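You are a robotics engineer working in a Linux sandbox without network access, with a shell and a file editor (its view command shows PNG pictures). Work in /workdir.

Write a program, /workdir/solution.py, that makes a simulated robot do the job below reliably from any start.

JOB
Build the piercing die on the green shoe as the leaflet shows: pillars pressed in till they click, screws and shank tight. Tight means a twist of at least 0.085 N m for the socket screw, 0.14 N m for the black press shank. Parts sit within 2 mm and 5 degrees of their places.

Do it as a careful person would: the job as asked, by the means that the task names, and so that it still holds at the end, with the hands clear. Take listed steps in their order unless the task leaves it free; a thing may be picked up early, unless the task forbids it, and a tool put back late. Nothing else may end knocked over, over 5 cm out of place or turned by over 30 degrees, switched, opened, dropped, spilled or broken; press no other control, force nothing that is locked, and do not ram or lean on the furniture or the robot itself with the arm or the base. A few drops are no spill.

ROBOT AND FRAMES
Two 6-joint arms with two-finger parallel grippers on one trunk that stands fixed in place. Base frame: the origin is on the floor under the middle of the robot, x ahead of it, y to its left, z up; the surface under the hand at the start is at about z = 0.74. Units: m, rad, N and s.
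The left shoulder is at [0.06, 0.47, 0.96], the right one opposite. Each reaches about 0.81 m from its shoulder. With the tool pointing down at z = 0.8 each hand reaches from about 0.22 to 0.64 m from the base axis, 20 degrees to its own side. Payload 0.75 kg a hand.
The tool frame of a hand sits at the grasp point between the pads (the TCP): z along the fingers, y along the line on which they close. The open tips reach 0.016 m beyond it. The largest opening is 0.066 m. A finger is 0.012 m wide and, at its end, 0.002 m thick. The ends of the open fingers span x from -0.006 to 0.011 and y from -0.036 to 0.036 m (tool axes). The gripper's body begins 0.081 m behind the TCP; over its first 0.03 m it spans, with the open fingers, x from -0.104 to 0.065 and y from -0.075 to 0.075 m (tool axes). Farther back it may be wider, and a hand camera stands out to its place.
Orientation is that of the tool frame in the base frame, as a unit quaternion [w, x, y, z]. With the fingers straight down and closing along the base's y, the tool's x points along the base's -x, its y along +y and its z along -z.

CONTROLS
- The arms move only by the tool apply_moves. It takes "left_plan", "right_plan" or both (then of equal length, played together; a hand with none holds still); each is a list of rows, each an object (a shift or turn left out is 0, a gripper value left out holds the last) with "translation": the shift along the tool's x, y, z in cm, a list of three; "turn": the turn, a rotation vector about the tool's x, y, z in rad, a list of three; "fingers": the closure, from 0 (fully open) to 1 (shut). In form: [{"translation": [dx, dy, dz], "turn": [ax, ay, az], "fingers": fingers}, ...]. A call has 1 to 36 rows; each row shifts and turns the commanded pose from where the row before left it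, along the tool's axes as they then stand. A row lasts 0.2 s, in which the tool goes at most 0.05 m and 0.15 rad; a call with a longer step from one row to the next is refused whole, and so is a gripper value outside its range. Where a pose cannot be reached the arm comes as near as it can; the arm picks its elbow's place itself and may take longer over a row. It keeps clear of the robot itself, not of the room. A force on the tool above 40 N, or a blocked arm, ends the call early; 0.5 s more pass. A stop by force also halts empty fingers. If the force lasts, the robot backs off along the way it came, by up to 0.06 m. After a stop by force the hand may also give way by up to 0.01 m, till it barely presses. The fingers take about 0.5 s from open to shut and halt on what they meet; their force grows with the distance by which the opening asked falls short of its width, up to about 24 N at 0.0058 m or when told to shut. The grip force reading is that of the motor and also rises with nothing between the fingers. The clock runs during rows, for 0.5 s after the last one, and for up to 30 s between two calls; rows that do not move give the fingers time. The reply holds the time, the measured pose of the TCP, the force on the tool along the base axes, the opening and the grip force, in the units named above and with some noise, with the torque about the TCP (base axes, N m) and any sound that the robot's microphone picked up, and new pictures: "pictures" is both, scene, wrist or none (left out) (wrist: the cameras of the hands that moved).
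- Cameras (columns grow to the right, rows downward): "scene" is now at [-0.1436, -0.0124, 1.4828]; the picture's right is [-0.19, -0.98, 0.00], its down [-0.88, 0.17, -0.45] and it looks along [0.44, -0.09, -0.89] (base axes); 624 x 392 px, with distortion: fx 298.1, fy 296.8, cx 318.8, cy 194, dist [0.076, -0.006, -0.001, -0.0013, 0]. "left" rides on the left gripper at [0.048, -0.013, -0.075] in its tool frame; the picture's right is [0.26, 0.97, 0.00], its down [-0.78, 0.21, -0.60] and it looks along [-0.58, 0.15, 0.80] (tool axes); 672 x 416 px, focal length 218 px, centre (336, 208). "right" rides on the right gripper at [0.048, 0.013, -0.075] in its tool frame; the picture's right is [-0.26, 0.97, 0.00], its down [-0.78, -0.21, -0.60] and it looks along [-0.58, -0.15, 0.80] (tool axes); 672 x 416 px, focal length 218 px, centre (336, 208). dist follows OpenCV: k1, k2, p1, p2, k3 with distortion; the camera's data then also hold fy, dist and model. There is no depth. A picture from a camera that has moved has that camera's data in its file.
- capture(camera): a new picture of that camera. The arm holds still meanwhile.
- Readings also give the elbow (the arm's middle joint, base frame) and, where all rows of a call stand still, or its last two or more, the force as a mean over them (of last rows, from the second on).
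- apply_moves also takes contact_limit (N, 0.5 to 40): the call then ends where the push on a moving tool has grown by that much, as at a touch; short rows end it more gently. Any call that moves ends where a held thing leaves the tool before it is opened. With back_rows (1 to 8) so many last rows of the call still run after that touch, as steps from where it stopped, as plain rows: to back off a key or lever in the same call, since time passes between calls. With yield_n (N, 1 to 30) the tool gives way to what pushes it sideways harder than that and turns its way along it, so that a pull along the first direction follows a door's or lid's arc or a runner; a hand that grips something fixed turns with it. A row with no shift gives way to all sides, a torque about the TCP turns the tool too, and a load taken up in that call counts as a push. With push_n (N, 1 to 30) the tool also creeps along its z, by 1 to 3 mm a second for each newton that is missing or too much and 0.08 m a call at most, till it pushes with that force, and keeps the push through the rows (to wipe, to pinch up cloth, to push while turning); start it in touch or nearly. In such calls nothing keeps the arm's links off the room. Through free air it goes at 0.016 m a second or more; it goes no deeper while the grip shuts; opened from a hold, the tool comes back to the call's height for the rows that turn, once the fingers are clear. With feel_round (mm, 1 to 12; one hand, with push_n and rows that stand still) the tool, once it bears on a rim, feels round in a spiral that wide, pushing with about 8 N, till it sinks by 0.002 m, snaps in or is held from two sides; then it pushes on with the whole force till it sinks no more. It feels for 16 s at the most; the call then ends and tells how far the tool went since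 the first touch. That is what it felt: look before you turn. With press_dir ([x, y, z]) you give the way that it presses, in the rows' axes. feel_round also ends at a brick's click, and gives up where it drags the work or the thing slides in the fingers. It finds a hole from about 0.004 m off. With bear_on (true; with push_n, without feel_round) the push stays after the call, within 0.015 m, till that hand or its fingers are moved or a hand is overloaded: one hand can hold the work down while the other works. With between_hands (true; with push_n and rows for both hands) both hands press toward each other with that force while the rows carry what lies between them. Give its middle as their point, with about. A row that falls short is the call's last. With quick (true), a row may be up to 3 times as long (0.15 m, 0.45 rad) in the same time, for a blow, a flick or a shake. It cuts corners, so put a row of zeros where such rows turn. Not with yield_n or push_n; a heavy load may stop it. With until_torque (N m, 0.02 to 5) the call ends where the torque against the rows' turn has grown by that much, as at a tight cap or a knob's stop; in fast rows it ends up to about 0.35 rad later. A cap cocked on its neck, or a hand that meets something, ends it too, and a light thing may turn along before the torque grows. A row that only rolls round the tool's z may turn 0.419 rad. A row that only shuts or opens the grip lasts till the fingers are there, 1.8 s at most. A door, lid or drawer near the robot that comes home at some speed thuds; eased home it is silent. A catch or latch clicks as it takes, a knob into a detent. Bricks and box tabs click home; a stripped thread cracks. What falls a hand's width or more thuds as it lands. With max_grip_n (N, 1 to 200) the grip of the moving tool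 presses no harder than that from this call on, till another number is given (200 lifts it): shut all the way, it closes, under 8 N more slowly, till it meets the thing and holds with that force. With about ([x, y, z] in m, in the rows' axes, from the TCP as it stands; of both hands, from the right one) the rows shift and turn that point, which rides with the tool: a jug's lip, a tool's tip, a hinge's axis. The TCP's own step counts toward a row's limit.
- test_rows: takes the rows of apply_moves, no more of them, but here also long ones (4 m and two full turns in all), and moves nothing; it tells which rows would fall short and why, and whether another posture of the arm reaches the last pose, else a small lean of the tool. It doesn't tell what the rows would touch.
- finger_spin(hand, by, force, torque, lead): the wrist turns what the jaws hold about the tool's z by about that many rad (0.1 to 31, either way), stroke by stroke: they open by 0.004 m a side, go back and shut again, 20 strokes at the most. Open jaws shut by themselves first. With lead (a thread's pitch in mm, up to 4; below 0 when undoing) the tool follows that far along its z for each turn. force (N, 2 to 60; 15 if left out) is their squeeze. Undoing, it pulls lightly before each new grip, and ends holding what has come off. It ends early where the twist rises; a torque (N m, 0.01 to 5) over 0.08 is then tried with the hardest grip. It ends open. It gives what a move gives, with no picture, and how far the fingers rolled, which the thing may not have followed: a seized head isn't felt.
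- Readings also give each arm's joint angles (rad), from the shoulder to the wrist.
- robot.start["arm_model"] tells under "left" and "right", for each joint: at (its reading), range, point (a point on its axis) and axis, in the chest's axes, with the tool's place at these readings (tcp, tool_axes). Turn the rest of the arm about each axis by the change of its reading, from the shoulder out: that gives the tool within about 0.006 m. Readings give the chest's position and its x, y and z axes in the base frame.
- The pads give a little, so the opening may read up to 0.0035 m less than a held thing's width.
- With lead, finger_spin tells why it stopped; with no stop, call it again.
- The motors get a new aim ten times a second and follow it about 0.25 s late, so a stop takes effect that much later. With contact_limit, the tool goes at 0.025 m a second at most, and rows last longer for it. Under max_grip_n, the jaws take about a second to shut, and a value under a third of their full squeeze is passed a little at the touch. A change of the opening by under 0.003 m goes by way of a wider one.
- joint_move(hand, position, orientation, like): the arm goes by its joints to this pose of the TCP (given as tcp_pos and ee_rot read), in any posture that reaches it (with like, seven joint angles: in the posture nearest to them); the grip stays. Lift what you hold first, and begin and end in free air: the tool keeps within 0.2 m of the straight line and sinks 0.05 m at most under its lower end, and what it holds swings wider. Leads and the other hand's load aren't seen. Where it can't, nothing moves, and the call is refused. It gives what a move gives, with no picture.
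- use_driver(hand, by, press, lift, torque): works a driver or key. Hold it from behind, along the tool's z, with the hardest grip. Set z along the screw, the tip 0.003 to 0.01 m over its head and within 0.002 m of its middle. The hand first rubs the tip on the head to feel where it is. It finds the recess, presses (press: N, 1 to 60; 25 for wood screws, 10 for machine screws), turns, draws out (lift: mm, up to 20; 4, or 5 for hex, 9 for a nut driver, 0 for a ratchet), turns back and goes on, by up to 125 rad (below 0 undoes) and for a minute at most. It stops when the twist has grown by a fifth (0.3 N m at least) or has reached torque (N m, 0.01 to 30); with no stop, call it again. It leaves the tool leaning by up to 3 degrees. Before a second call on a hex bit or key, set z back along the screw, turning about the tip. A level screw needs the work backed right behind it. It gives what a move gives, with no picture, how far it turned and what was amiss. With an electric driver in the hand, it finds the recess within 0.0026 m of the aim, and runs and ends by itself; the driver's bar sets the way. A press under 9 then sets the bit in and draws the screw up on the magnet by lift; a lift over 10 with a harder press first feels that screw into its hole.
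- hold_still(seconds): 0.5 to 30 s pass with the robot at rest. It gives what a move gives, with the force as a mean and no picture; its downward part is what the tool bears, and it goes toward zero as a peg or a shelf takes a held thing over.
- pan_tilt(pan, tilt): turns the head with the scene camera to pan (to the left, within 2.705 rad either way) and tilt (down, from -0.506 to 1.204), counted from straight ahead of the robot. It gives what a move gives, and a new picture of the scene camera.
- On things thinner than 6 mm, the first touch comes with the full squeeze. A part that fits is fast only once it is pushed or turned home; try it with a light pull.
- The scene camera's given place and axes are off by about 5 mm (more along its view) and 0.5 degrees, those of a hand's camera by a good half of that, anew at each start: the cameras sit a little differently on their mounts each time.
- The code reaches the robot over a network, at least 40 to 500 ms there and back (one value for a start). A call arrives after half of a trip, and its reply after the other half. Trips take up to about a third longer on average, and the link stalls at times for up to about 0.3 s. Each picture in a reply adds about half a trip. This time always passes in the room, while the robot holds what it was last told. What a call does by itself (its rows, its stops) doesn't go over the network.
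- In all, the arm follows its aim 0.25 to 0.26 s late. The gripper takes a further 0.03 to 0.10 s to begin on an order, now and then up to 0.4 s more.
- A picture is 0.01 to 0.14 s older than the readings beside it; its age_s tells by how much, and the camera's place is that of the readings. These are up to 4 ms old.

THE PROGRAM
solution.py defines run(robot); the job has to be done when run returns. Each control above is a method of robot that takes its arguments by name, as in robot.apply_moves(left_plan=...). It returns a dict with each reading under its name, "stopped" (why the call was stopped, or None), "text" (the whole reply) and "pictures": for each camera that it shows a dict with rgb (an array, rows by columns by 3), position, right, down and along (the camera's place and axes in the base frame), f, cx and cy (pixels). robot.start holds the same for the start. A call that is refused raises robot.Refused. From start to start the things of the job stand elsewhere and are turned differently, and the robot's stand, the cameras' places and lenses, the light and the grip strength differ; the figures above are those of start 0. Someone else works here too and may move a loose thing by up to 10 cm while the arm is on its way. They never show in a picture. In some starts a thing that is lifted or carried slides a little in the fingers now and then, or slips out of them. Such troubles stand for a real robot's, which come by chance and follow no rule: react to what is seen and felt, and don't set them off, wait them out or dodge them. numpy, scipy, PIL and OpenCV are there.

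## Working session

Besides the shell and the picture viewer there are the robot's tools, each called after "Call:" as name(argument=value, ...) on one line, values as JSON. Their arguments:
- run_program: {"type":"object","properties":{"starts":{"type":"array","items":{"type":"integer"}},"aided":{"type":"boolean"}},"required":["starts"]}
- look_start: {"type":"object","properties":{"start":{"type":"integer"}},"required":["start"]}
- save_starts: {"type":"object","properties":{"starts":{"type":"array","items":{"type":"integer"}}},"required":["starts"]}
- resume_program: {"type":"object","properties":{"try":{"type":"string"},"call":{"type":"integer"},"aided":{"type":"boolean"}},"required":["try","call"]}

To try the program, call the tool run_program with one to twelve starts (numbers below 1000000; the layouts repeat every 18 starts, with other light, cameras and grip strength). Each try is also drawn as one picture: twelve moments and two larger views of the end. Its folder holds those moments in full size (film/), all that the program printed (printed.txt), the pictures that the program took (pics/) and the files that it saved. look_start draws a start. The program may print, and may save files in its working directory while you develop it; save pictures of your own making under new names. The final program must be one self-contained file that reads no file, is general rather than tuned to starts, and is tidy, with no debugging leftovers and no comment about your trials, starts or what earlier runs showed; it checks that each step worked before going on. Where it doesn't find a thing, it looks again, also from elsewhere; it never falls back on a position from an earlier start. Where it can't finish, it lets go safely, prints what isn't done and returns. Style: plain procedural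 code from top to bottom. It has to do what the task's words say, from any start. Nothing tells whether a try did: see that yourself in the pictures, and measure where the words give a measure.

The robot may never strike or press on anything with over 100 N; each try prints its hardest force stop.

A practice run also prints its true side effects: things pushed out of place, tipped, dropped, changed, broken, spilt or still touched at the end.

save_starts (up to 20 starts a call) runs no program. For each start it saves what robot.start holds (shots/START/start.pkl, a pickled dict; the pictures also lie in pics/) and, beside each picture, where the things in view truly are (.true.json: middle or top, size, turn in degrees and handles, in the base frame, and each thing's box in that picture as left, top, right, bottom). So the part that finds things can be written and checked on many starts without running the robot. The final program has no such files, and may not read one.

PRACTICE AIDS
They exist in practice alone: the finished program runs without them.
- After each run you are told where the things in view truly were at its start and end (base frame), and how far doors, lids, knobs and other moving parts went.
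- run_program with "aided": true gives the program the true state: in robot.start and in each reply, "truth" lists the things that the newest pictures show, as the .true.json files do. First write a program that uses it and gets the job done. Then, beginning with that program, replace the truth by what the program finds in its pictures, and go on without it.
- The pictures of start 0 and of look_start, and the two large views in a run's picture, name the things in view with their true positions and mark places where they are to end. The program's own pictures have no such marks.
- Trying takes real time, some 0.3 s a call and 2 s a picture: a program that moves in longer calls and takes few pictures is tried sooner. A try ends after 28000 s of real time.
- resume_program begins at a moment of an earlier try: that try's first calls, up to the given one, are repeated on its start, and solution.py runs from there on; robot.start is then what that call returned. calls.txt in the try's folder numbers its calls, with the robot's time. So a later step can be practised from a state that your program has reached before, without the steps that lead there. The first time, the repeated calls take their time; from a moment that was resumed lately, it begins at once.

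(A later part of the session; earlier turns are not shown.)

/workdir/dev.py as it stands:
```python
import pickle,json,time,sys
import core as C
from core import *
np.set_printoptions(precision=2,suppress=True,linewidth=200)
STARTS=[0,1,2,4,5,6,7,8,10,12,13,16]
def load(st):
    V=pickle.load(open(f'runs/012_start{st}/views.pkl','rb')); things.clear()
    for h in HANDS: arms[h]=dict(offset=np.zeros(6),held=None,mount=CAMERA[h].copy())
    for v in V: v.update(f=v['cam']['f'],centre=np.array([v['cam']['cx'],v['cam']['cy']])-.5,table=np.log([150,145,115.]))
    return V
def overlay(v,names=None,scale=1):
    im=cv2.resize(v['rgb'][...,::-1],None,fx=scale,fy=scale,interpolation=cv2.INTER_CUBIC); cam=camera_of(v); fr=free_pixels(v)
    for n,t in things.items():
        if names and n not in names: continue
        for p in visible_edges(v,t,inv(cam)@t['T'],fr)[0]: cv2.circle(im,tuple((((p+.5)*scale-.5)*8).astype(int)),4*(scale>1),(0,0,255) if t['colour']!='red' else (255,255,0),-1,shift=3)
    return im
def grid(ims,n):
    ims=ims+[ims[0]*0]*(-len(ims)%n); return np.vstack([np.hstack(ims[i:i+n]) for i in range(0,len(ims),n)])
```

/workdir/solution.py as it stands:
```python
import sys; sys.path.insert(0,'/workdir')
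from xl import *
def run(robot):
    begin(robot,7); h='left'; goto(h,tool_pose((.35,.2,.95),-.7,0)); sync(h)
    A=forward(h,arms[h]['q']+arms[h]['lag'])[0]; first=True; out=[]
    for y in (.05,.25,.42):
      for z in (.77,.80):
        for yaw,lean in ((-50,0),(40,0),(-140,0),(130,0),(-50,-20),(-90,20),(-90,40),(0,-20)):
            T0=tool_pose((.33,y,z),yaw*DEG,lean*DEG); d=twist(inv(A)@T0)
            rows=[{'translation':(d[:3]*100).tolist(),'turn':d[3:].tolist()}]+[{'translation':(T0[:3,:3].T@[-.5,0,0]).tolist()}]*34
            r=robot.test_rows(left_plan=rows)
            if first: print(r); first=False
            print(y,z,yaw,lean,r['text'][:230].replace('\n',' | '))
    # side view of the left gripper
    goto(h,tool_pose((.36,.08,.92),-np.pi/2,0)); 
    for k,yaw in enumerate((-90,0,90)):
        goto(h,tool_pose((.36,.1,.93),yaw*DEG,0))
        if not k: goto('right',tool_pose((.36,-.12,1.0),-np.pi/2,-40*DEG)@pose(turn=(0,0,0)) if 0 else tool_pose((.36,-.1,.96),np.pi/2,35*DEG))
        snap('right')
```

```bash
cd /workdir; cat src/e_map.py src/f_hands.py
```

```text
# ---------------------------------------------------------------- calibration and the map of the table

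CELL, CORNER, CELLS = 0.0025, np.array([0.15, -0.65]), (280, 520)
LEAFLET_LEAN = 15 * DEG
PLATES = ("die plate", "stripper", "punch plate", "blue plate")
SMALL_PARTS = (["spring 1", "spring 2"], ["shank"], ["screw 1", "screw 2"])
RACK = {"pillar 1": (-100, 23.5), "pillar 2": (-45, 23.5),
        "punch 1": (0, 10), "punch 2": (36, 10), "punch 3": (72, 10), "punch 4": (108, 10)}
table_top = {}


def calibrate(sightings):
    """Find the joints' offsets, the cameras' seats and the slabs' places that best explain the sightings."""
    names = sorted({name for _, name, _, _ in sightings})
    prior = np.array([1.0, 0.5, 0.5, 2.5, 2.5, 3.0] * np.array(DEG)).tolist() + [3 * MM] * 3 + [0.3 * DEG] * 3
    for round_ in range(8):
        H = np.diag(np.r_[np.tile(prior, 2) ** -2.0, np.ones(3 * len(names))])
        state = [np.r_[arms[hand]["offset"], twist(inv(CAMERA[hand]) @ arms[hand]["mount"])] for hand in HANDS]
        g = -H @ np.r_[np.concatenate(state), np.zeros(3 * len(names))]
        for view, name, seen, information in sightings:
            hand, T = view["hand"], things[name]["T"]
            tool, J = forward(hand, view["q"] + arms[hand]["offset"])
            camera = tool @ arms[hand]["mount"]
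            A = np.zeros((6, len(g)))
            first = 12 * HANDS.index(hand)
            for column, origin, motion in ((first, tool, J), (first + 6, camera, np.kron(np.eye(2), camera[:3, :3]))):
                slide = motion[:3] + np.cross(motion[3:].T, T[:3, 3] - origin[:3, 3]).T
                A[:, column:column + 6] = -np.vstack([T[:3, :3].T @ slide, T[:3, :3].T @ motion[3:]])
            A[[0, 1, 5], 24 + 3 * names.index(name) + np.arange(3)] = 1
            error = twist(inv(T) @ camera @ seen)
            W = np.linalg.inv(np.linalg.inv(information + np.eye(6)) + spread_of(0.25, 0.25, 0.08, 0.08))
            if round_ > 2:
                W /= 1 + error @ W @ error / 12
            H += A.T @ W @ A
            g += A.T @ W @ error
        step = np.linalg.solve(H, g)
        for hand, d in zip(HANDS, step[:24].reshape(2, 12)):
            arms[hand]["offset"] = arms[hand]["offset"] + d[:6]
            arms[hand]["mount"] = arms[hand]["mount"] @ nudge(d[6:])
        for name, (x, y, yaw) in zip(names, step[24:].reshape(-1, 3)):
            things[name]["T"] = things[name]["T"] @ about_z(yaw, (x, y, 0))
    return np.linalg.inv(H)


def sighting(view, name, spread, guess=None):
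    result = fit(view, things[name], spread, guess)
    if result["score"] > 0.55 and result["count"] > 40:
        return [(view, name, inv(camera_of(view)) @ result["T"], result["information"])]
    return []


def shoe_guess(view):
    """The shoe's pose from its green patch, where a picture shows the whole of it."""
    green = (colour_map(view, "green") > 0.5).astype(np.uint8) * free_pixels(view, 12)
    contours = cv2.findContours(green, cv2.RETR_EXTERNAL, cv2.CHAIN_APPROX_NONE)[0]
    for contour in sorted(contours, key=cv2.contourArea, reverse=True)[:2]:
        rim = ground_points(view, contour[:, 0].astype(float), TABLE + 0.016)
        middle, (length, width), angle = cv2.minAreaRect(rim.astype(np.float32))
        if width > length:
            length, width, angle = width, length, angle + 90
        if 0.19 < length < 0.25 and 0.085 < width < 0.13:
            return about_z((angle % 180 - 180) * DEG, (*middle, TABLE))
    return None


CELL, CORNER, CELLS = 0.0025, np.array([0.15, -0.65]), (280, 520)
LEAFLET_LEAN = 15 * DEG
PLATES = ("die plate", "stripper", "punch plate", "blue plate")
SMALL_PARTS = (["spring 1", "spring 2"], ["shank"], ["screw 1", "screw 2"])
RACK = {"pillar 1": (-100, 23.5), "pillar 2": (-45, 23.5),
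        "punch 1": (0, 10), "punch 2": (36, 10), "punch 3": (72, 10), "punch 4": (108, 10)}
table_top = {}


def open_pixels(view, colour):
    """Where the picture shows neither the fingers nor anything that has been found."""
    free, back = free_pixels(view), inv(camera_of(view))
    for name, thing in things.items():
        if name == "leaflet" and colour != "steel":
            continue
        corners = carry(back @ thing["T"], thing["hull"])
        behind = corners[:, 2] < 0.01
        a, b = corners[~behind][:, None], corners[behind][None]
        cuts = a + (b - a) * (a[..., 2:] - 0.01) / (a[..., 2:] - b[..., 2:])
        corners = np.vstack([corners[~behind], cuts.reshape(-1, 3)])
        if len(corners):
            hull = cv2.convexHull(project(view, corners).round().astype(np.int32))
            cv2.fillConvexPoly(free, hull, 0)
            cv2.polylines(free, [hull], True, 0, 3)
    return free


def ground_map(views, colour, heights):
    """How much each cell of the table has a colour at these heights, as a mean over the views that see it."""
    x, y = np.meshgrid(np.arange(CELLS[0], dtype=np.float32), np.arange(CELLS[1], dtype=np.float32))
    total, weights = np.zeros_like(x), np.full_like(x, 2.0)
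    for view in views:
        free = open_pixels(view, colour).astype(np.float32)
        layers = cv2.merge([colour_map(view, colour) * free, free])
        lens = np.array([[view["f"], 0, view["centre"][0]], [0, view["f"], view["centre"][1]], [0, 0, 1]])
        for height in heights:
            H = lens @ inv(camera_of(view))[:3] @ [[CELL, 0, CORNER[0]], [0, CELL, CORNER[1]], [0, 0, height], [0, 0, 1]]
            found, seen = cv2.split(cv2.warpPerspective(layers, H, CELLS, flags=cv2.INTER_LINEAR | cv2.WARP_INVERSE_MAP))
            depth = float(H[2, 0]) * x + float(H[2, 1]) * y + float(H[2, 2])
            weight = (depth > 0.04) / (depth ** 2 + 0.15 ** 2) / len(heights)
            total += weight * found
            weights += weight * seen
    return total / weights


def patches(layer, length, width):
    """Where on the table patches of this size stand out of a ground map: their middles and directions."""
    cells = int(np.hypot(length, width) / 2 / CELL) + 6
    x, y = np.meshgrid(*[np.arange(-cells, cells + 1) * CELL] * 2)
    best, direction = np.zeros_like(layer), np.zeros_like(layer)
    for yaw in np.linspace(-np.pi, 0, 1 if length == width else int(min(45, 300 * length + 6)), endpoint=False):
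        c, s = np.cos(yaw), np.sin(yaw)
        beyond = np.maximum(abs(c * x + s * y) - length / 2, abs(c * y - s * x) - width / 2)
        inside, ring = beyond < 0, (beyond > 0.002) & (beyond < 0.01)
        contrast = cv2.filter2D(layer, -1, inside / inside.sum() - ring / ring.sum())
        direction[contrast > best] = yaw
        best = np.maximum(best, contrast)
    found, least = [], 0.12
    while len(found) < 6:
        _, contrast, _, (column, row) = cv2.minMaxLoc(best)
        if contrast < least:
            break
        middle = CORNER + CELL * np.array([column, row])
        if on_table(middle, 0.01) and distance(things["leaflet"], (*middle, TABLE)) > 0.005:
            found.append((middle, float(direction[row, column])))
            least = max(least, 0.55 * contrast)
        cv2.circle(best, (column, row), int(max(length / 2, 0.018) / CELL), 0, -1)
    return found


def on_table(point, margin=0.0):
    return cv2.pointPolygonTest(table_top["rim"], (float(point[0]), float(point[1])), True) > margin


def candidates(views, kind, way, floor):
    """Poses in which the pictures show a kind of thing "upright", "lying" or "upside down", with their scores."""
    thing = KINDS[kind]
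    length, width, height = thing["size"]
    if "sections" not in thing:
        spots = patches(ground_map(views, thing["colour"], [floor + height]), length, width)
        guesses = [about_z(yaw, (*middle, floor)) for middle, yaw in spots]
    elif way == "lying":
        spots = patches(ground_map(views, thing["colour"], [floor + width / 2]), height, 0.7 * width)
        guesses = [lying(thing, middle, yaw + turn) for middle, yaw in spots for turn in (0, np.pi)]
    else:
        layer = ground_map(views, thing["colour"], floor + height * np.array([0.35, 0.65, 0.9]))
        flip = about_y(np.pi, (0, 0, height)) if way == "upside down" else np.eye(4)
        guesses = [pose((*middle, floor)) @ flip for middle, _ in patches(layer, 0.7 * width, 0.7 * width)]
    yaw = 2.5 if "sections" not in thing else 6 if way == "lying" else 0.01
    return [locate(views, thing, T, spread_of(2 + 15 * length, 0.7, 0.3, yaw, T)) for T in guesses]


def find(views, names, floor=TABLE):
    """Put those of the named things, all of one shape, on the map that are not on it yet."""
    kind, found = kind_of(names[0]), []
    missing = [name for name in names if name not in things]
    for way, enough in (("upright", 0.68), ("lying", 0.68), ("upside down", 0.5)):
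        if missing and (way == "upright" or "sections" in KINDS[kind]):
            found = sorted(found + candidates(views, kind, way, floor), key=lambda entry: -entry[1])
        for T, score in found:
            middle = centre_of(dict(KINDS[kind], T=T))
            if missing and score > enough and all(distance(other, middle) > 0.003 for other in things.values()):
                add_thing(missing.pop(0), T)
    if missing:
        raise Trouble("not seen: " + ", ".join(missing))


def brightness(views, T):
    """How bright the top of a plate is against the table."""
    values = []
    for view in views:
        spot = carry(inv(camera_of(view)) @ T, (0, 0.014, 0.01))
        column, row = project(view, spot).round().astype(int)
        if 0 <= row < view["rgb"].shape[0] and 0 <= column < view["rgb"].shape[1] and free_pixels(view)[row, column]:
            values.append(np.log(view["rgb"][row, column, 1] + 6.0) - view["table"][1])
    return np.median(values)


def leaflet_pose(views):
    """The leaflet leans back from the long near edge of the white patch behind the shoe."""
    white = (ground_map(views, "white", [TABLE + 0.002]) > 0.6).astype(np.uint8)
    shoe = np.round((things["shoe"]["T"][:2, 3] - CORNER) / CELL).astype(int)
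    behind = np.zeros_like(white)
    behind[max(shoe[1] - 130, 0):shoe[1] + 130, shoe[0] + 30:] = 1
    contours = cv2.findContours(cv2.morphologyEx(white * behind, cv2.MORPH_OPEN, np.ones((9, 3))),
                                cv2.RETR_EXTERNAL, cv2.CHAIN_APPROX_NONE)[0]
    rim = [contour for contour in contours if len(contour) > 40]
    if not rim:
        raise Trouble("the leaflet was not seen")
    rim = CORNER + CELL * cv2.approxPolyDP(cv2.convexHull(np.vstack(rim)), 2, True)[:, 0]
    a, b = min(zip(rim, np.roll(rim, 1, 0)), key=lambda edge: -(edge[0] - edge[1])[1] ** 2 + (edge[0] + edge[1])[0] / 2)
    yaw = np.arctan((a - b)[0] / (b - a)[1]) - np.pi / 2
    return about_z(yaw, (*(a + b) / 2, TABLE)) @ pose(turn=(-LEAFLET_LEAN, 0, 0)) @ pose((0, 0.008, 0))


def calibrate_on(views, names, spread):
    sightings = [entry for view in views for name in names for entry in sighting(view, name, spread)]
    calibrate(sightings)
    move_die(things["shoe"]["T"])


def map_shoe(views):
    """Find the shoe and get a first calibration from it."""
    sightings = []
    for view in views:
        guess = shoe_guess(view)
        if guess is not None:
            add_thing("shoe", guess)
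            sightings += sighting(view, "shoe", spread_of(6, 8, 3, 2))
    if len({view["hand"] for view, *_ in sightings}) < 2 or len(sightings) < 5:
        raise Trouble("the shoe was not seen")
    calibrate(sightings)
    join_die("shoe", np.eye(4))
    for number, (x, y) in enumerate(DOWELS, 1):
        add_thing(f"dowel {number}", np.eye(4))
        join_die(f"dowel {number}", seat_at(x, y, 22))
    calibrate_on(views, ["shoe"], spread_of(2, 2, 0.7, 0.7))


def map_table(views):
    add_thing("leaflet", leaflet_pose(views))
    bare = cv2.morphologyEx((ground_map(views, "table", [TABLE]) > 0.6).astype(np.uint8), cv2.MORPH_OPEN, np.ones((7, 7)))
    rim = max(cv2.findContours(bare, cv2.RETR_EXTERNAL, cv2.CHAIN_APPROX_NONE)[0], key=cv2.contourArea)
    rim = CORNER + CELL * cv2.convexHull(rim)
    rim[..., 0] = np.minimum(rim[..., 0], things["leaflet"]["T"][0, 3] + 0.08)
    table_top["rim"] = rim.astype(np.float32)


def map_plates(views):
    """Find the four plates on their rests and finish the calibration with them."""
    for names in (["blue plate"], ["punch plate"], ["die plate", "stripper"]):
        find(views, names, TABLE + 0.02)
    poses = sorted((things[name]["T"] for name in ("stripper", "die plate")), key=lambda T: brightness(views, T))
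    things["stripper"]["T"], things["die plate"]["T"] = poses
    for name in PLATES:
        things[name]["T"] = about_z(heading(things[name]["T"]), (*things[name]["T"][:2, 3], TABLE + 0.02))
    for spread in (spread_of(3, 2, 0.7, 1), spread_of(1, 1, 0.4, 0.4)):
        calibrate_on(views, ("shoe",) + PLATES, spread)
    for rest, pair in (("short rest", PLATES[:2]), ("long rest", PLATES[2:])):
        A, B = (things[name]["T"] for name in pair)
        add_thing(rest, about_z(heading(A), (*(A + B)[:2, 3] / 2, TABLE)))


def map_racks(views):
    """Find the rack with its pillars and punches, and the block that the key stands in."""
    find(views, ["rack"])
    ways = []
    for turn in (0, np.pi):
        way = {}
        for name, (along, height) in RACK.items():
            T = things["rack"]["T"] @ about_z(turn) @ seat_at(along, 0, height)
            way[name] = locate(views, KINDS[kind_of(name)], T, spread_of(3, 0.5, 0.3, 0.01))
        ways.append(way)
    for name, (T, score) in max(ways, key=lambda way: sum(score for _, score in way.values())).items():
        if score < 0.35:
            raise Trouble(name + " was not seen in the rack")
        add_thing(name, T)
    find(views, ["block"])
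    orange = ground_map(views, "orange", [TABLE + 0.105])
    rows, columns = np.nonzero(orange > 0.7 * orange.max())
    handle = CORNER + CELL * np.array([columns.mean(), rows.mean()])
    ends = [things["block"]["T"] @ seat_at(along, 0, 0) for along in (-107, 107)]
    add_thing("key", min(ends, key=lambda T: np.linalg.norm(T[:2, 3] - handle)))


def map_small_parts(views):
    for names in SMALL_PARTS:
        find(views, names)




# ---------------------------------------------------------------- fine moves and looks

def view_in(reply, hand):
    picture = reply["pictures"][hand]
    return dict(hand=hand, q=arms[hand]["q"].copy(), opening=arms[hand]["opening"], rgb=picture["rgb"], f=picture["f"],
                centre=np.array([picture["cx"], picture["cy"]]) - 0.5, table=np.log([150, 145, 115.0]))


def stay(hand, rows=1, **options):
    return follow({hand: [arms[hand]["q"]] * rows}, touching=True, **options)


def look(hand):
    return view_in(stay(hand, pictures="wrist"), hand)


def settle(hand, T, tolerance=1.2 * MM, tries=3):
    """Take out what the joints' friction has left of the way to T."""
    for _ in range(tries):
        error = twist(inv(tool_now(hand)) @ T)
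        if np.linalg.norm(error[:3]) < tolerance and np.linalg.norm(error[3:]) < 0.012:
            break
        follow({hand: [inverse(hand, T)]}, relax=True)


def wrist_step(hand, point, shift, yaw=0.0):
    """Joint readings that shift a point of the tool sideways and turn it about the vertical, by the wrist alone."""
    T, J = forward(hand, arms[hand]["q"] + arms[hand]["offset"])
    slide = J[:3, 3:] + np.cross(J[3:, 3:].T, point - T[:3, 3]).T
    A = np.vstack([slide[:2], 0.06 * J[5, 3:]])
    step = np.linalg.solve(A.T @ A + 0.008 ** 2 * np.eye(3), A.T @ np.r_[shift[:2], 0.06 * yaw])
    return arms[hand]["q"] + np.r_[0, 0, 0, step]


def bearing(hand, point):
    return np.arctan2(point[1] - SHOULDER[hand][1], point[0] - SHOULDER[hand][0])


def wrapped(angle):
    return (angle + np.pi) % (2 * np.pi) - np.pi


def sunk(hand, q, depth):
    """Joint readings lower by depth through the shoulder alone, which presses without twisting the hand."""
    return q + [0, depth / np.hypot(*(tool_now(hand)[:2, 3] - SHOULDER[hand][:2])), 0, 0, 0, 0]


def off_aim(hand, aim):
    """Where the foot of the held part is, and the shift and turn that it lacks to its aim."""
    thing = things[arms[hand]["held"]]
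    yaw = 0.0 if "sections" in thing else wrapped(heading(aim) - heading(thing["T"]))
    return thing["T"][:3, 3], aim[:2, 3] - thing["T"][:2, 3], yaw


def trim(hand, aim, tries=2):
    for _ in range(tries):
        foot, shift, yaw = off_aim(hand, aim)
        if np.hypot(*shift) + 0.06 * abs(yaw) < 0.7 * MM:
            break
        follow({hand: [wrist_step(hand, foot, shift, yaw)]}, touching=True)


def stir(hand, aim, reach, press, turns=3):
    """Rub the held part round its aim in a growing spiral while bearing on it lightly."""
    foot, shift, yaw = off_aim(hand, aim)
    sway = 0.0 if "sections" in things[arms[hand]["held"]] else min(reach / 0.2, 0.7 * DEG)
    start, path = random.uniform(0, 2 * np.pi), []
    for k in range(1, 6 * turns + 1):
        share, angle = k / (6 * turns), start + k * np.pi / 3
        circle = reach * share * np.array([np.cos(angle), np.sin(angle)])
        path.append(sunk(hand, wrist_step(hand, foot, shift + circle, yaw + sway * np.sqrt(share) * np.sin(1.4 * k)), press))
    path += [sunk(hand, wrist_step(hand, foot, shift, yaw), press)] * 2
    return follow({hand: path}, touching=True, rub=1.0)


def dip(hand, depth, **options):
    return follow({hand: [sunk(hand, arms[hand]["q"], depth * share) for share in (0.3, 0.65, 1)]}, touching=True, **options)
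```

```bash
cd /workdir; cat xl.py; cat t15.py; cat runs/012_start0/solution.py
```

```text
"""experiment helpers"""
import sys,pickle,time,os; sys.path.insert(0,'/workdir')
import core as C
from core import *
from scipy.spatial.transform import Rotation as Rot
from plan18 import LAY
np.set_printoptions(precision=2,suppress=True,linewidth=200)
class Wrap:
    def __init__(s,r,n=0): s.r=r; s.n=n; s.start=r.start; s.Refused=r.Refused; s.cmd={}; s.log=open('cmd.pkl','wb')
    def __getattr__(s,k):
        f=getattr(s.r,k)
        def g(**kw):
            r=f(**kw); s.n+=1; s.last=r
            for h in HANDS:
                if k=='joint_move' and kw['hand']==h:
                    w,x,y,z=kw['orientation']; T=np.eye(4); T[:3,:3]=Rot.from_quat([x,y,z,w]).as_matrix(); T[:3,3]=kw['position']; s.cmd[h]=T
                elif h+'_plan' in kw and h in s.cmd:
                    if r['stopped'] or 'out of reach' in r['text'] or 'push_n' in kw: del s.cmd[h]; continue
                    for row in kw[h+'_plan']: s.cmd[h]=s.cmd[h]@pose(np.array(row.get('translation',[0,0,0]))/100,row.get('turn',[0,0,0]))
                elif kw.get('hand')==h: s.cmd.pop(h,0); continue
                else: continue
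                pickle.dump(dict(n=s.n,hand=h,t=r['time_s'],cmd=inverse(h,s.cmd[h])+arms[h]['offset'],q=np.delete(r[h+'_joint angles'],2),pos=r[h+'_tcp_pos'],held=arms[h]['held'],lag=arms[h].get('lag'),ft=r[h+'_ft_force'],rows=len(kw.get(h+'_plan',[]))),s.log); s.log.flush()
            extra=[l for l in r['text'].split('\n') if not l.startswith(('left','right','time_s','chest','head pan','stops so far','stopped in')) and l.strip() and 'picture' not in l[:12]]
            if extra or r.get('stopped'): print('   #',s.n,k,r.get('stopped'),extra)
            return r
        return g
def begin(robot,st):
    C.robot=Wrap(robot); sys.stdout=open('out.txt','w',buffering=1)
    a,t=pickle.load(open(f'/workdir/v/calb{st}.pkl','rb')); arms.update(a)
    for n in t: add_thing(n,n,t[n]['T'])
    park={h:tool_pose((.25,.48*SIDE[h],1.03),0,0) for h in HANDS}
    for h in sorted(HANDS,key=lambda h:-SIDE[h]*robot.start[h+'_tcp_pos'][1]):
        r=C.robot.joint_move(hand=h,position=park[h][:3,3].tolist(),orientation=[0,0,1,0],like=np.insert(inverse(h,park[h])+arms[h]['offset'],2,0).tolist())
    take_readings(r)
    for h in HANDS: arms[h]['lag']=inverse(h,park[h])+arms[h]['offset']-arms[h]['q']
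def save(tag):
    pickle.dump((arms,things,C.robot.n),open(f'state_{tag}.pkl','wb')); print('== state',tag,'call',C.robot.n)
def resume(robot,tr,tag):
    sys.stdout=open('out.txt','w',buffering=1)
    a,t,n=pickle.load(open(f'/workdir/runs/{tr}/state_{tag}.pkl','rb')); arms.update(a); things.update(t); C.robot=Wrap(robot,n)
def six(d): return np.r_[d[:3]*1e3,d[3:]/DEG]
def snap(hand):
    v=look(hand); pickle.dump((v,arms,things),open(f'view_{C.robot.n}.pkl','wb')); v['n']=C.robot.n; return v
def refit(v,name,sp):
    r=fit(v,things[name],sp); print('   fit',v['n'],name,'%.2f'%r['score'],r['count'],six(twist(inv(things[name]['T'])@r['T'])))
    if r['score']>.4:
        things[name]['T']=r['T']; a=arms[v['hand']]
        if a['held']==name: a['grip']=inv(tool_now(v['hand']))@r['T']
    return r
def goto(hand,T,z=.95):
    A=tool_now(hand); A2=raised(A,max(0,z-A[2,3])); T2=raised(T,max(0,z-T[2,3]))
    p=straight(hand,A,A2); p+=paced([p[-1],inverse(hand,T2)])+straight(hand,T2,T)
    follow({hand:p},relax=True); settle(hand,T)
def park(hand): goto(hand,tool_pose((.25,.48*SIDE[hand],1.03),0,0))
def grip(hand,name,**kw):
    r=stay(hand,1,fingers=0,**kw); arms[hand]['held']=name; arms[hand]['grip']=inv(tool_now(hand))@things[name]['T']
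    print('   grip',name,r[hand+'_opening'],r[hand+'_gripper_force'])
def release(hand,w):
    arms[hand]['held']=None; stay(hand,1,fingers=w)
def ft(hand): return np.array(C.robot.last[hand+'_ft_force'])
def seed(st):
    d=things['shoe']['T'][:2,3]-[t for t in LAY[st] if 'shoe' in t['name']][0]['centre'][:2] if any('shoe' in t['name'] for t in LAY[st]) else np.zeros(2)
    for k in ('screw','pillar','spring','punch','shank'):
        for i,t in enumerate([t for t in LAY[st] if t['name'].endswith(k)]): add_thing(f'{k} {i}',k,pose((*(t['centre'][:2]+d),t['foot_top_z'][0])))
def sync(h):
    q=arms[h]['q']+friction_band(h,arms[h]['q'])[0]; T=forward(h,q)[0]; x,y,z,w=Rot.from_matrix(T[:3,:3]).as_quat()
    take_readings(C.robot.joint_move(hand=h,position=T[:3,3].tolist(),orientation=[w,x,y,z],like=np.insert(q,2,0).tolist())); arms[h]['lag']=q-arms[h]['q']
def gpose(p,yaw,lean,d=.005): return tool_pose(p,yaw,lean)@pose((-.0015,0,-.016+d))
def pick(h,n,height,lean,d=.005,w=.066,yaw=None,lift=.06,dofit=True,**kw):
    t=things[n]
    def G():
        p=carry(t['T'],(0,0,height)); y=yaw if yaw is not None else bearing(h,p) if 'sections' in t else heading(t['T'])+(np.pi if h=='right' else 0)
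        return gpose(p,y,lean*DEG,d)
    goto(h,G()@pose((0,0,-.04))); stay(h,1,fingers=w); v=snap(h)
    if dofit: refit(v,n,spread_of(3,.5,.2,1 if 'sections' not in t else .01))
    move(h,G(),.4,relax=True); settle(h,G(),1*MM); print('   at grasp',six(twist(inv(G())@tool_now(h)))); v=snap(h)
    grip(h,n,**kw); v=snap(h)
    T=raised(tool_now(h),lift); move(h,T,.4); print('   lift',(tool_now(h)-T)[:3,3]*1e3,ft(h)); v=snap(h)
    if dofit: refit(v,n,spread_of(1.5,1.5,2,1 if 'sections' not in t else .01))
def aim(h,S):
    """tool pose that puts the held part at S (round parts: turned to suit the arm)"""
    t=things[arms[h]['held']]; T=S@inv(arms[h]['grip'])
    if 'sections' in t:
        a=bearing(h,S[:3,3])-np.arctan2(T[1,1],T[0,1])+np.pi/2; T=S@about_z(a)@inv(arms[h]['grip'])
    return T
def leave(h,w,S=None,back=.05):
    n=arms[h]['held']; release(h,w)
    if S is not None: things[n]['T']=S
    move(h,tool_now(h)@pose((0,0,-back)),.4,touching=True); sync(h); snap(h)
def on_shoe(x,y,z): return things['shoe']['T']@pose(np.array([x,y,z])*MM)

def insert(h,S,entry,z=.93,need=.005,tol=.0012,hard=False):
    n=arms[h]['held']; t=things[n]; rnd='sections' in t
    rel=lambda: six(twist(inv(aim(h,S)@arms[h]['grip'])@t['T']))[[0,1,2,3,4,5]]; height=lambda: t['T'][2,3]-S[2,3]
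    need=min(need,entry-tol)
    for attempt in range(4):
        H=aim(h,raised(S,entry+.003))
        if not attempt: goto(h,raised(H,.02),z)
        else:
            for k in range(5):
                if height()>entry+.002: break
                stir(h,t['T'].copy(),.001,-.005,1); print('   lift',rel(),ft(h))
            move(h,raised(H,.012),.3,touching=True)
        move(h,H,.3); print('   hover',rel())
        out=S[:2,3]-SHOULDER[h][:2]; gap=max(0,height()-entry); out*=gap*(SHOULDER[h][2]-t['T'][2,3])/(out@out)
        trim(h,pose((*out,0))@S); print('   trim',rel())
        dip(h,gap+.004); print('   dip',rel(),ft(h))
        stuck=0
        for k in range(30):
            if height()<tol: break
            before=height(); deep=before<entry-need
            if k==0 and before>entry-.002: gain=0
            else:
                step=min(before+.002,.012 if deep else .004)
                if deep: move(h,raised(tool_now(h),-step),.25,touching=True)
                else: dip(h,step)
                gain=(before-height())/min(step,before); print('   low',rel(),ft(h))
            if gain<.4 and height()>tol:
                if hard and deep: break
                stuck+=1
                if stuck>(2 if not deep else 4): break
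                stir(h,t['T'].copy() if height()<entry-.0015 else S,.001+.001*stuck,.0025+.0015*stuck*deep,2+stuck); print('   stir',rel(),ft(h))
        if height()<entry-need: break
    else: print('FAILED'); raise Trouble()
    v=snap(h); refit(v,n,spread_of(1.5,1.5,2,1 if not rnd else .01)); print('   seen',rel())
def roll(h,to,first=None,pace=.4,**kw):
    q=(arms[h]['q'] if first is None else first).copy(); n=int(abs(to-q[5])/pace)+1
    return follow({h:[q]+[np.r_[q[:5],a] for a in np.linspace(q[5],to,n+1)[1:]]},touching=True,**kw)
def spin(h,n,top,lead,torque,w,cycles=12,d=.003,there=False):
    t=things[n]; s=-SIDE[h]; p=carry(t['T'],(0,0,top)); G=lambda: tool_pose(carry(t['T'],(0,0,top)),bearing(h,p),0)@pose((0,0,-.016+d))
    if not there:
        goto(h,raised(G(),.03),.9); stay(h,1,fingers=w); v=snap(h); refit(v,n,spread_of(1.5,1.5,.3,.01))
        move(h,G(),.4); settle(h,G(),.8*MM); print('   at',six(twist(inv(G())@tool_now(h))))
    z0=t['T'][2,3]
    for k in range(cycles):
        q=inverse(h,G()); q[5]=arms[h]['q'][5]; roll(h,-2.6*s,q,fingers=w); e0=(tool_now(h)-G())[:3,3]*1e3
        if k%3==2: v=snap(h); refit(v,n,spread_of(1,1,.3,.01))
        r=roll(h,2.6*s,sunk(h,arms[h]['q'],.002),fingers=0,until_torque=torque)
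        turned=s*arms[h]['q'][5]+2.6; t['T']=raised(t['T'],-lead*turned/6.283)
        print('   stroke %.1f s'%r['time_s'],'%.2f'%turned,e0,(tool_now(h)-G())[:3,3]*1e3,'z %.1f'%((t['T'][2,3]-z0)*1e3),r[h+'_opening'],r[h+'_wrist_torque'][2])
    stay(h,1,fingers=w)
    move(h,raised(tool_now(h),.04),.4,touching=True); sync(h); v=snap(h); refit(v,n,spread_of(1.5,2,.3,.01))
def check(h,names=('shoe',),back=(-.07,0,.11)):
    p=things['shoe']['T'][:3,3]; b=bearing(h,p); goto(h,tool_pose(p+[0,0,.13],b,25*DEG),.9); v=snap(h)
    for n in names: refit(v,n,spread_of(2,.5,.2,.5 if 'sections' not in things[n] else .01))
from dev import *
from plan18 import LAY
oc=C.candidates; VERB='-v' in sys.argv
def cand(views,kind,way,floor):
    c=oc(views,kind,way,floor)
    if VERB or kind in('rack','block','shank','screw'): print('   ',kind,way,' | '.join('%.0f %.0f s%.2f'%(*(T[:2,3]*1e3),s) for T,s in c))
    return c
C.candidates=cand
for st in [int(a) for a in sys.argv[1:] if a[0]!='-'] or STARTS:
    V=load(st); t0=time.process_time(); add_thing('base',pose((-.01,0,.74))); tt=[]
    try:
        for f in (map_shoe,map_table,map_plates,map_racks,map_small_parts): f(V); tt.append(time.process_time()-t0)
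    except Trouble as e: print('TROUBLE',e)
    E={}
    for n,t in things.items():
        k={'punch':'piercing punch','stripper':'stripper','rack':'drilled'}.get(kind_of(n),kind_of(n))
        d=[centre_of(t)[:2]-x['centre'][:2] for x in LAY[st] if k in x['name']]
        if d: E[n]=min(d,key=np.linalg.norm)*1e3
    m=np.median(list(E.values()),0)
    print(st,np.round(tt,1),m,{n:np.round(e-m).tolist() for n,e in E.items() if np.linalg.norm(e-m)>3.5},table_top['rim'][:,0].min(0),table_top['rim'][:,0].max(0))
    pickle.dump((arms,things,table_top),open(f'v/found{st}.pkl','wb'))
import sys,pickle,time; sys.path.insert(0,'/workdir')
import core as C
from core import *
from scipy.spatial.transform import Rotation as Rot
np.set_printoptions(precision=1,suppress=True,linewidth=200)
V=[(.27,.30,1.0,0,0),(.35,.27,.93,-90,0),(.40,.28,.98,0,5),(.50,.28,.99,0,20),(.48,.10,.98,-10,25),(.45,.10,.93,-70,35),(.38,.02,.93,-90,10),(.38,.08,.97,0,12),(.33,.15,.93,20,30),(.36,.15,.93,80,0),(.29,.06,.97,0,0),(.36,.12,.93,-50,-15)]
def run(robot):
    C.robot=robot; sys.stdout=open('out.txt','w',buffering=1); views=[]
    for h in HANDS: arms[h]=dict(offset=np.zeros(6),held=None)
    park={h:tool_pose((.25,.48*SIDE[h],1.03),0,0) for h in HANDS}
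    for h in sorted(HANDS,key=lambda h:-SIDE[h]*robot.start[h+'_tcp_pos'][1]):
        r=robot.joint_move(hand=h,position=park[h][:3,3].tolist(),orientation=[0,0,1,0],like=np.insert(inverse(h,park[h]),2,0).tolist())
    take_readings(r)
    for h in HANDS: arms[h]['lag']=inverse(h,park[h])-arms[h]['q']
    for h in HANDS:
        s=SIDE[h]
        for i,(x,y,z,a,l) in enumerate(V):
            T=tool_pose((x,y*s,z),a*DEG*s,l*DEG); qd=inverse(h,T)
            r=follow({h:sweep(h,arms[h]['q'],qd)},relax=True,pictures='wrist')
            print(h,r['time_s'],r['cut'],(arms[h]['q']-qd)*1e3,(tool_now(h)-T)[:3,3]*1e3)
            p=r['pictures'][h]; views.append(dict(hand=h,q=arms[h]['q'].copy(),opening=arms[h]['opening'],rgb=p['rgb'],cam={k:v for k,v in p.items() if k!='rgb'},r={k:v for k,v in r.items() if k!='pictures'}))
            if i in(2,7,10):
                T=T@pose((.004,-.003,.012)); qd=inverse(h,T)
                for k in range(3):
                    r=follow({h:[qd]},relax=True); print('   fix',(arms[h]['q']-qd)*1e3,(tool_now(h)-T)[:3,3]*1e3)
        follow({h:sweep(h,arms[h]['q'],inverse(h,park[h]))})
    pickle.dump(views,open('views.pkl','wb'))
```

```bash
cd /workdir; cat dev.py; cat plan18.py | head -60; ls runs; ls v | head -100
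```

```text
import pickle,json,time,sys
import core as C
from core import *
np.set_printoptions(precision=2,suppress=True,linewidth=200)
STARTS=[0,1,2,4,5,6,7,8,10,12,13,16]
def load(st):
    V=pickle.load(open(f'runs/012_start{st}/views.pkl','rb')); things.clear()
    for h in HANDS: arms[h]=dict(offset=np.zeros(6),held=None,mount=CAMERA[h].copy())
    for v in V: v.update(f=v['cam']['f'],centre=np.array([v['cam']['cx'],v['cam']['cy']])-.5,table=np.log([150,145,115.]))
    return V
def overlay(v,names=None,scale=1):
    im=cv2.resize(v['rgb'][...,::-1],None,fx=scale,fy=scale,interpolation=cv2.INTER_CUBIC); cam=camera_of(v); fr=free_pixels(v)
    for n,t in things.items():
        if names and n not in names: continue
        for p in visible_edges(v,t,inv(cam)@t['T'],fr)[0]: cv2.circle(im,tuple((((p+.5)*scale-.5)*8).astype(int)),4*(scale>1),(0,0,255) if t['colour']!='red' else (255,255,0),-1,shift=3)
    return im
def grid(ims,n):
    ims=ims+[ims[0]*0]*(-len(ims)%n); return np.vstack([np.hstack(ims[i:i+n]) for i in range(0,len(ims),n)])
import json,numpy as np,cv2,pickle
LAY={}
for s in range(18):
    th={}
    for c in ('scene','left','right'):
        for t in json.load(open(f'/workdir/shots/{s}/pics/000_{c}.true.json'))['things']:
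            th[(t['name'],tuple(t['centre']))]=t
    LAY[s]=list(th.values())
if __name__=='__main__':
    tiles=[]
    k=330
    def px(p): return (int(200-p[1]*k),int(290-p[0]*k))
    for s in range(18):
        im=np.full((250,400,3),255,np.uint8)
        for sh in (.47,-.47): cv2.circle(im,px((.06,sh)),int(.585*k),(200,200,200),1)
        for t in LAY[s]:
            n=t['name']; col=(0,160,0) if 'shoe' in n else (0,0,255) if 'spring' in n else (255,0,255) if 'screw' in n else (0,0,0) if 'shank' in n else (255,0,0) if 'plate' in n else (0,140,255) if 'key' in n else (130,130,130)
            a=np.radians(t['yaw']); R=np.array([[np.cos(a),-np.sin(a)],[np.sin(a),np.cos(a)]])
            P=np.array([[-1,-1],[1,-1],[1,1],[-1,1]])*np.array(t['size'][:2])/2@R.T+t['centre'][:2]
            if t['size'][0]<.03: cv2.circle(im,px(t['centre']),max(2,int(t['size'][0]/2*k)),col,-1)
            else: cv2.polylines(im,[np.array([px(p) for p in P])],True,col,1)
        for x in (.2,.3,.4,.5,.6,.7): cv2.putText(im,str(x),(0,px((x,0))[1]+3),0,.3,(0,0,0))
        cv2.putText(im,str(s),(370,20),0,.6,(0,0,0)); cv2.rectangle(im,(0,0),(399,249),(0,0,0))
        tiles.append(im)
    tiles+= [np.full_like(im,255)]*2
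    cv2.imwrite('v/plan18.png',np.vstack([np.hstack(tiles[i*4:i*4+4]) for i in range(5)]))
002_start1
003_start0
004_start0
005_start0
006_start0
007_start0
008_start0
008_start12
008_start13
009_start0
010_start0
010_start19
010_start38
011_start21
011_start40
012_start0
012_start1
012_start10
012_start12
012_start13
012_start16
012_start2
012_start4
012_start5
012_start6
012_start7
012_start8
013_start7
014_start7
015_start7
016_start7
017_start7
018_start7
019_start7
020_start7
021_start7
022_start7
023_start7
024_start7
025_start10
026_start7
027_start7
028_start7
029_start7
a.png
b.png
cal0.pkl
cal1.pkl
cal10.pkl
cal12.pkl
cal13.pkl
cal16.pkl
cal2.pkl
cal4.pkl
cal5.pkl
cal6.pkl
cal7.pkl
cal8.pkl
calb0.pkl
calb1.pkl
calb10.pkl
calb12.pkl
calb13.pkl
calb16.pkl
calb2.pkl
calb4.pkl
calb5.pkl
calb6.pkl
calb7.pkl
calb8.pkl
found0.pkl
found1.pkl
found10.pkl
found12.pkl
found13.pkl
found16.pkl
found2.pkl
found4.pkl
found5.pkl
found6.pkl
found7.pkl
found8.pkl
m.png
o1.txt
o2.txt
plan18.png
prof
sc0.png
sc1.png
selfrows.pkl
sight.pkl
```

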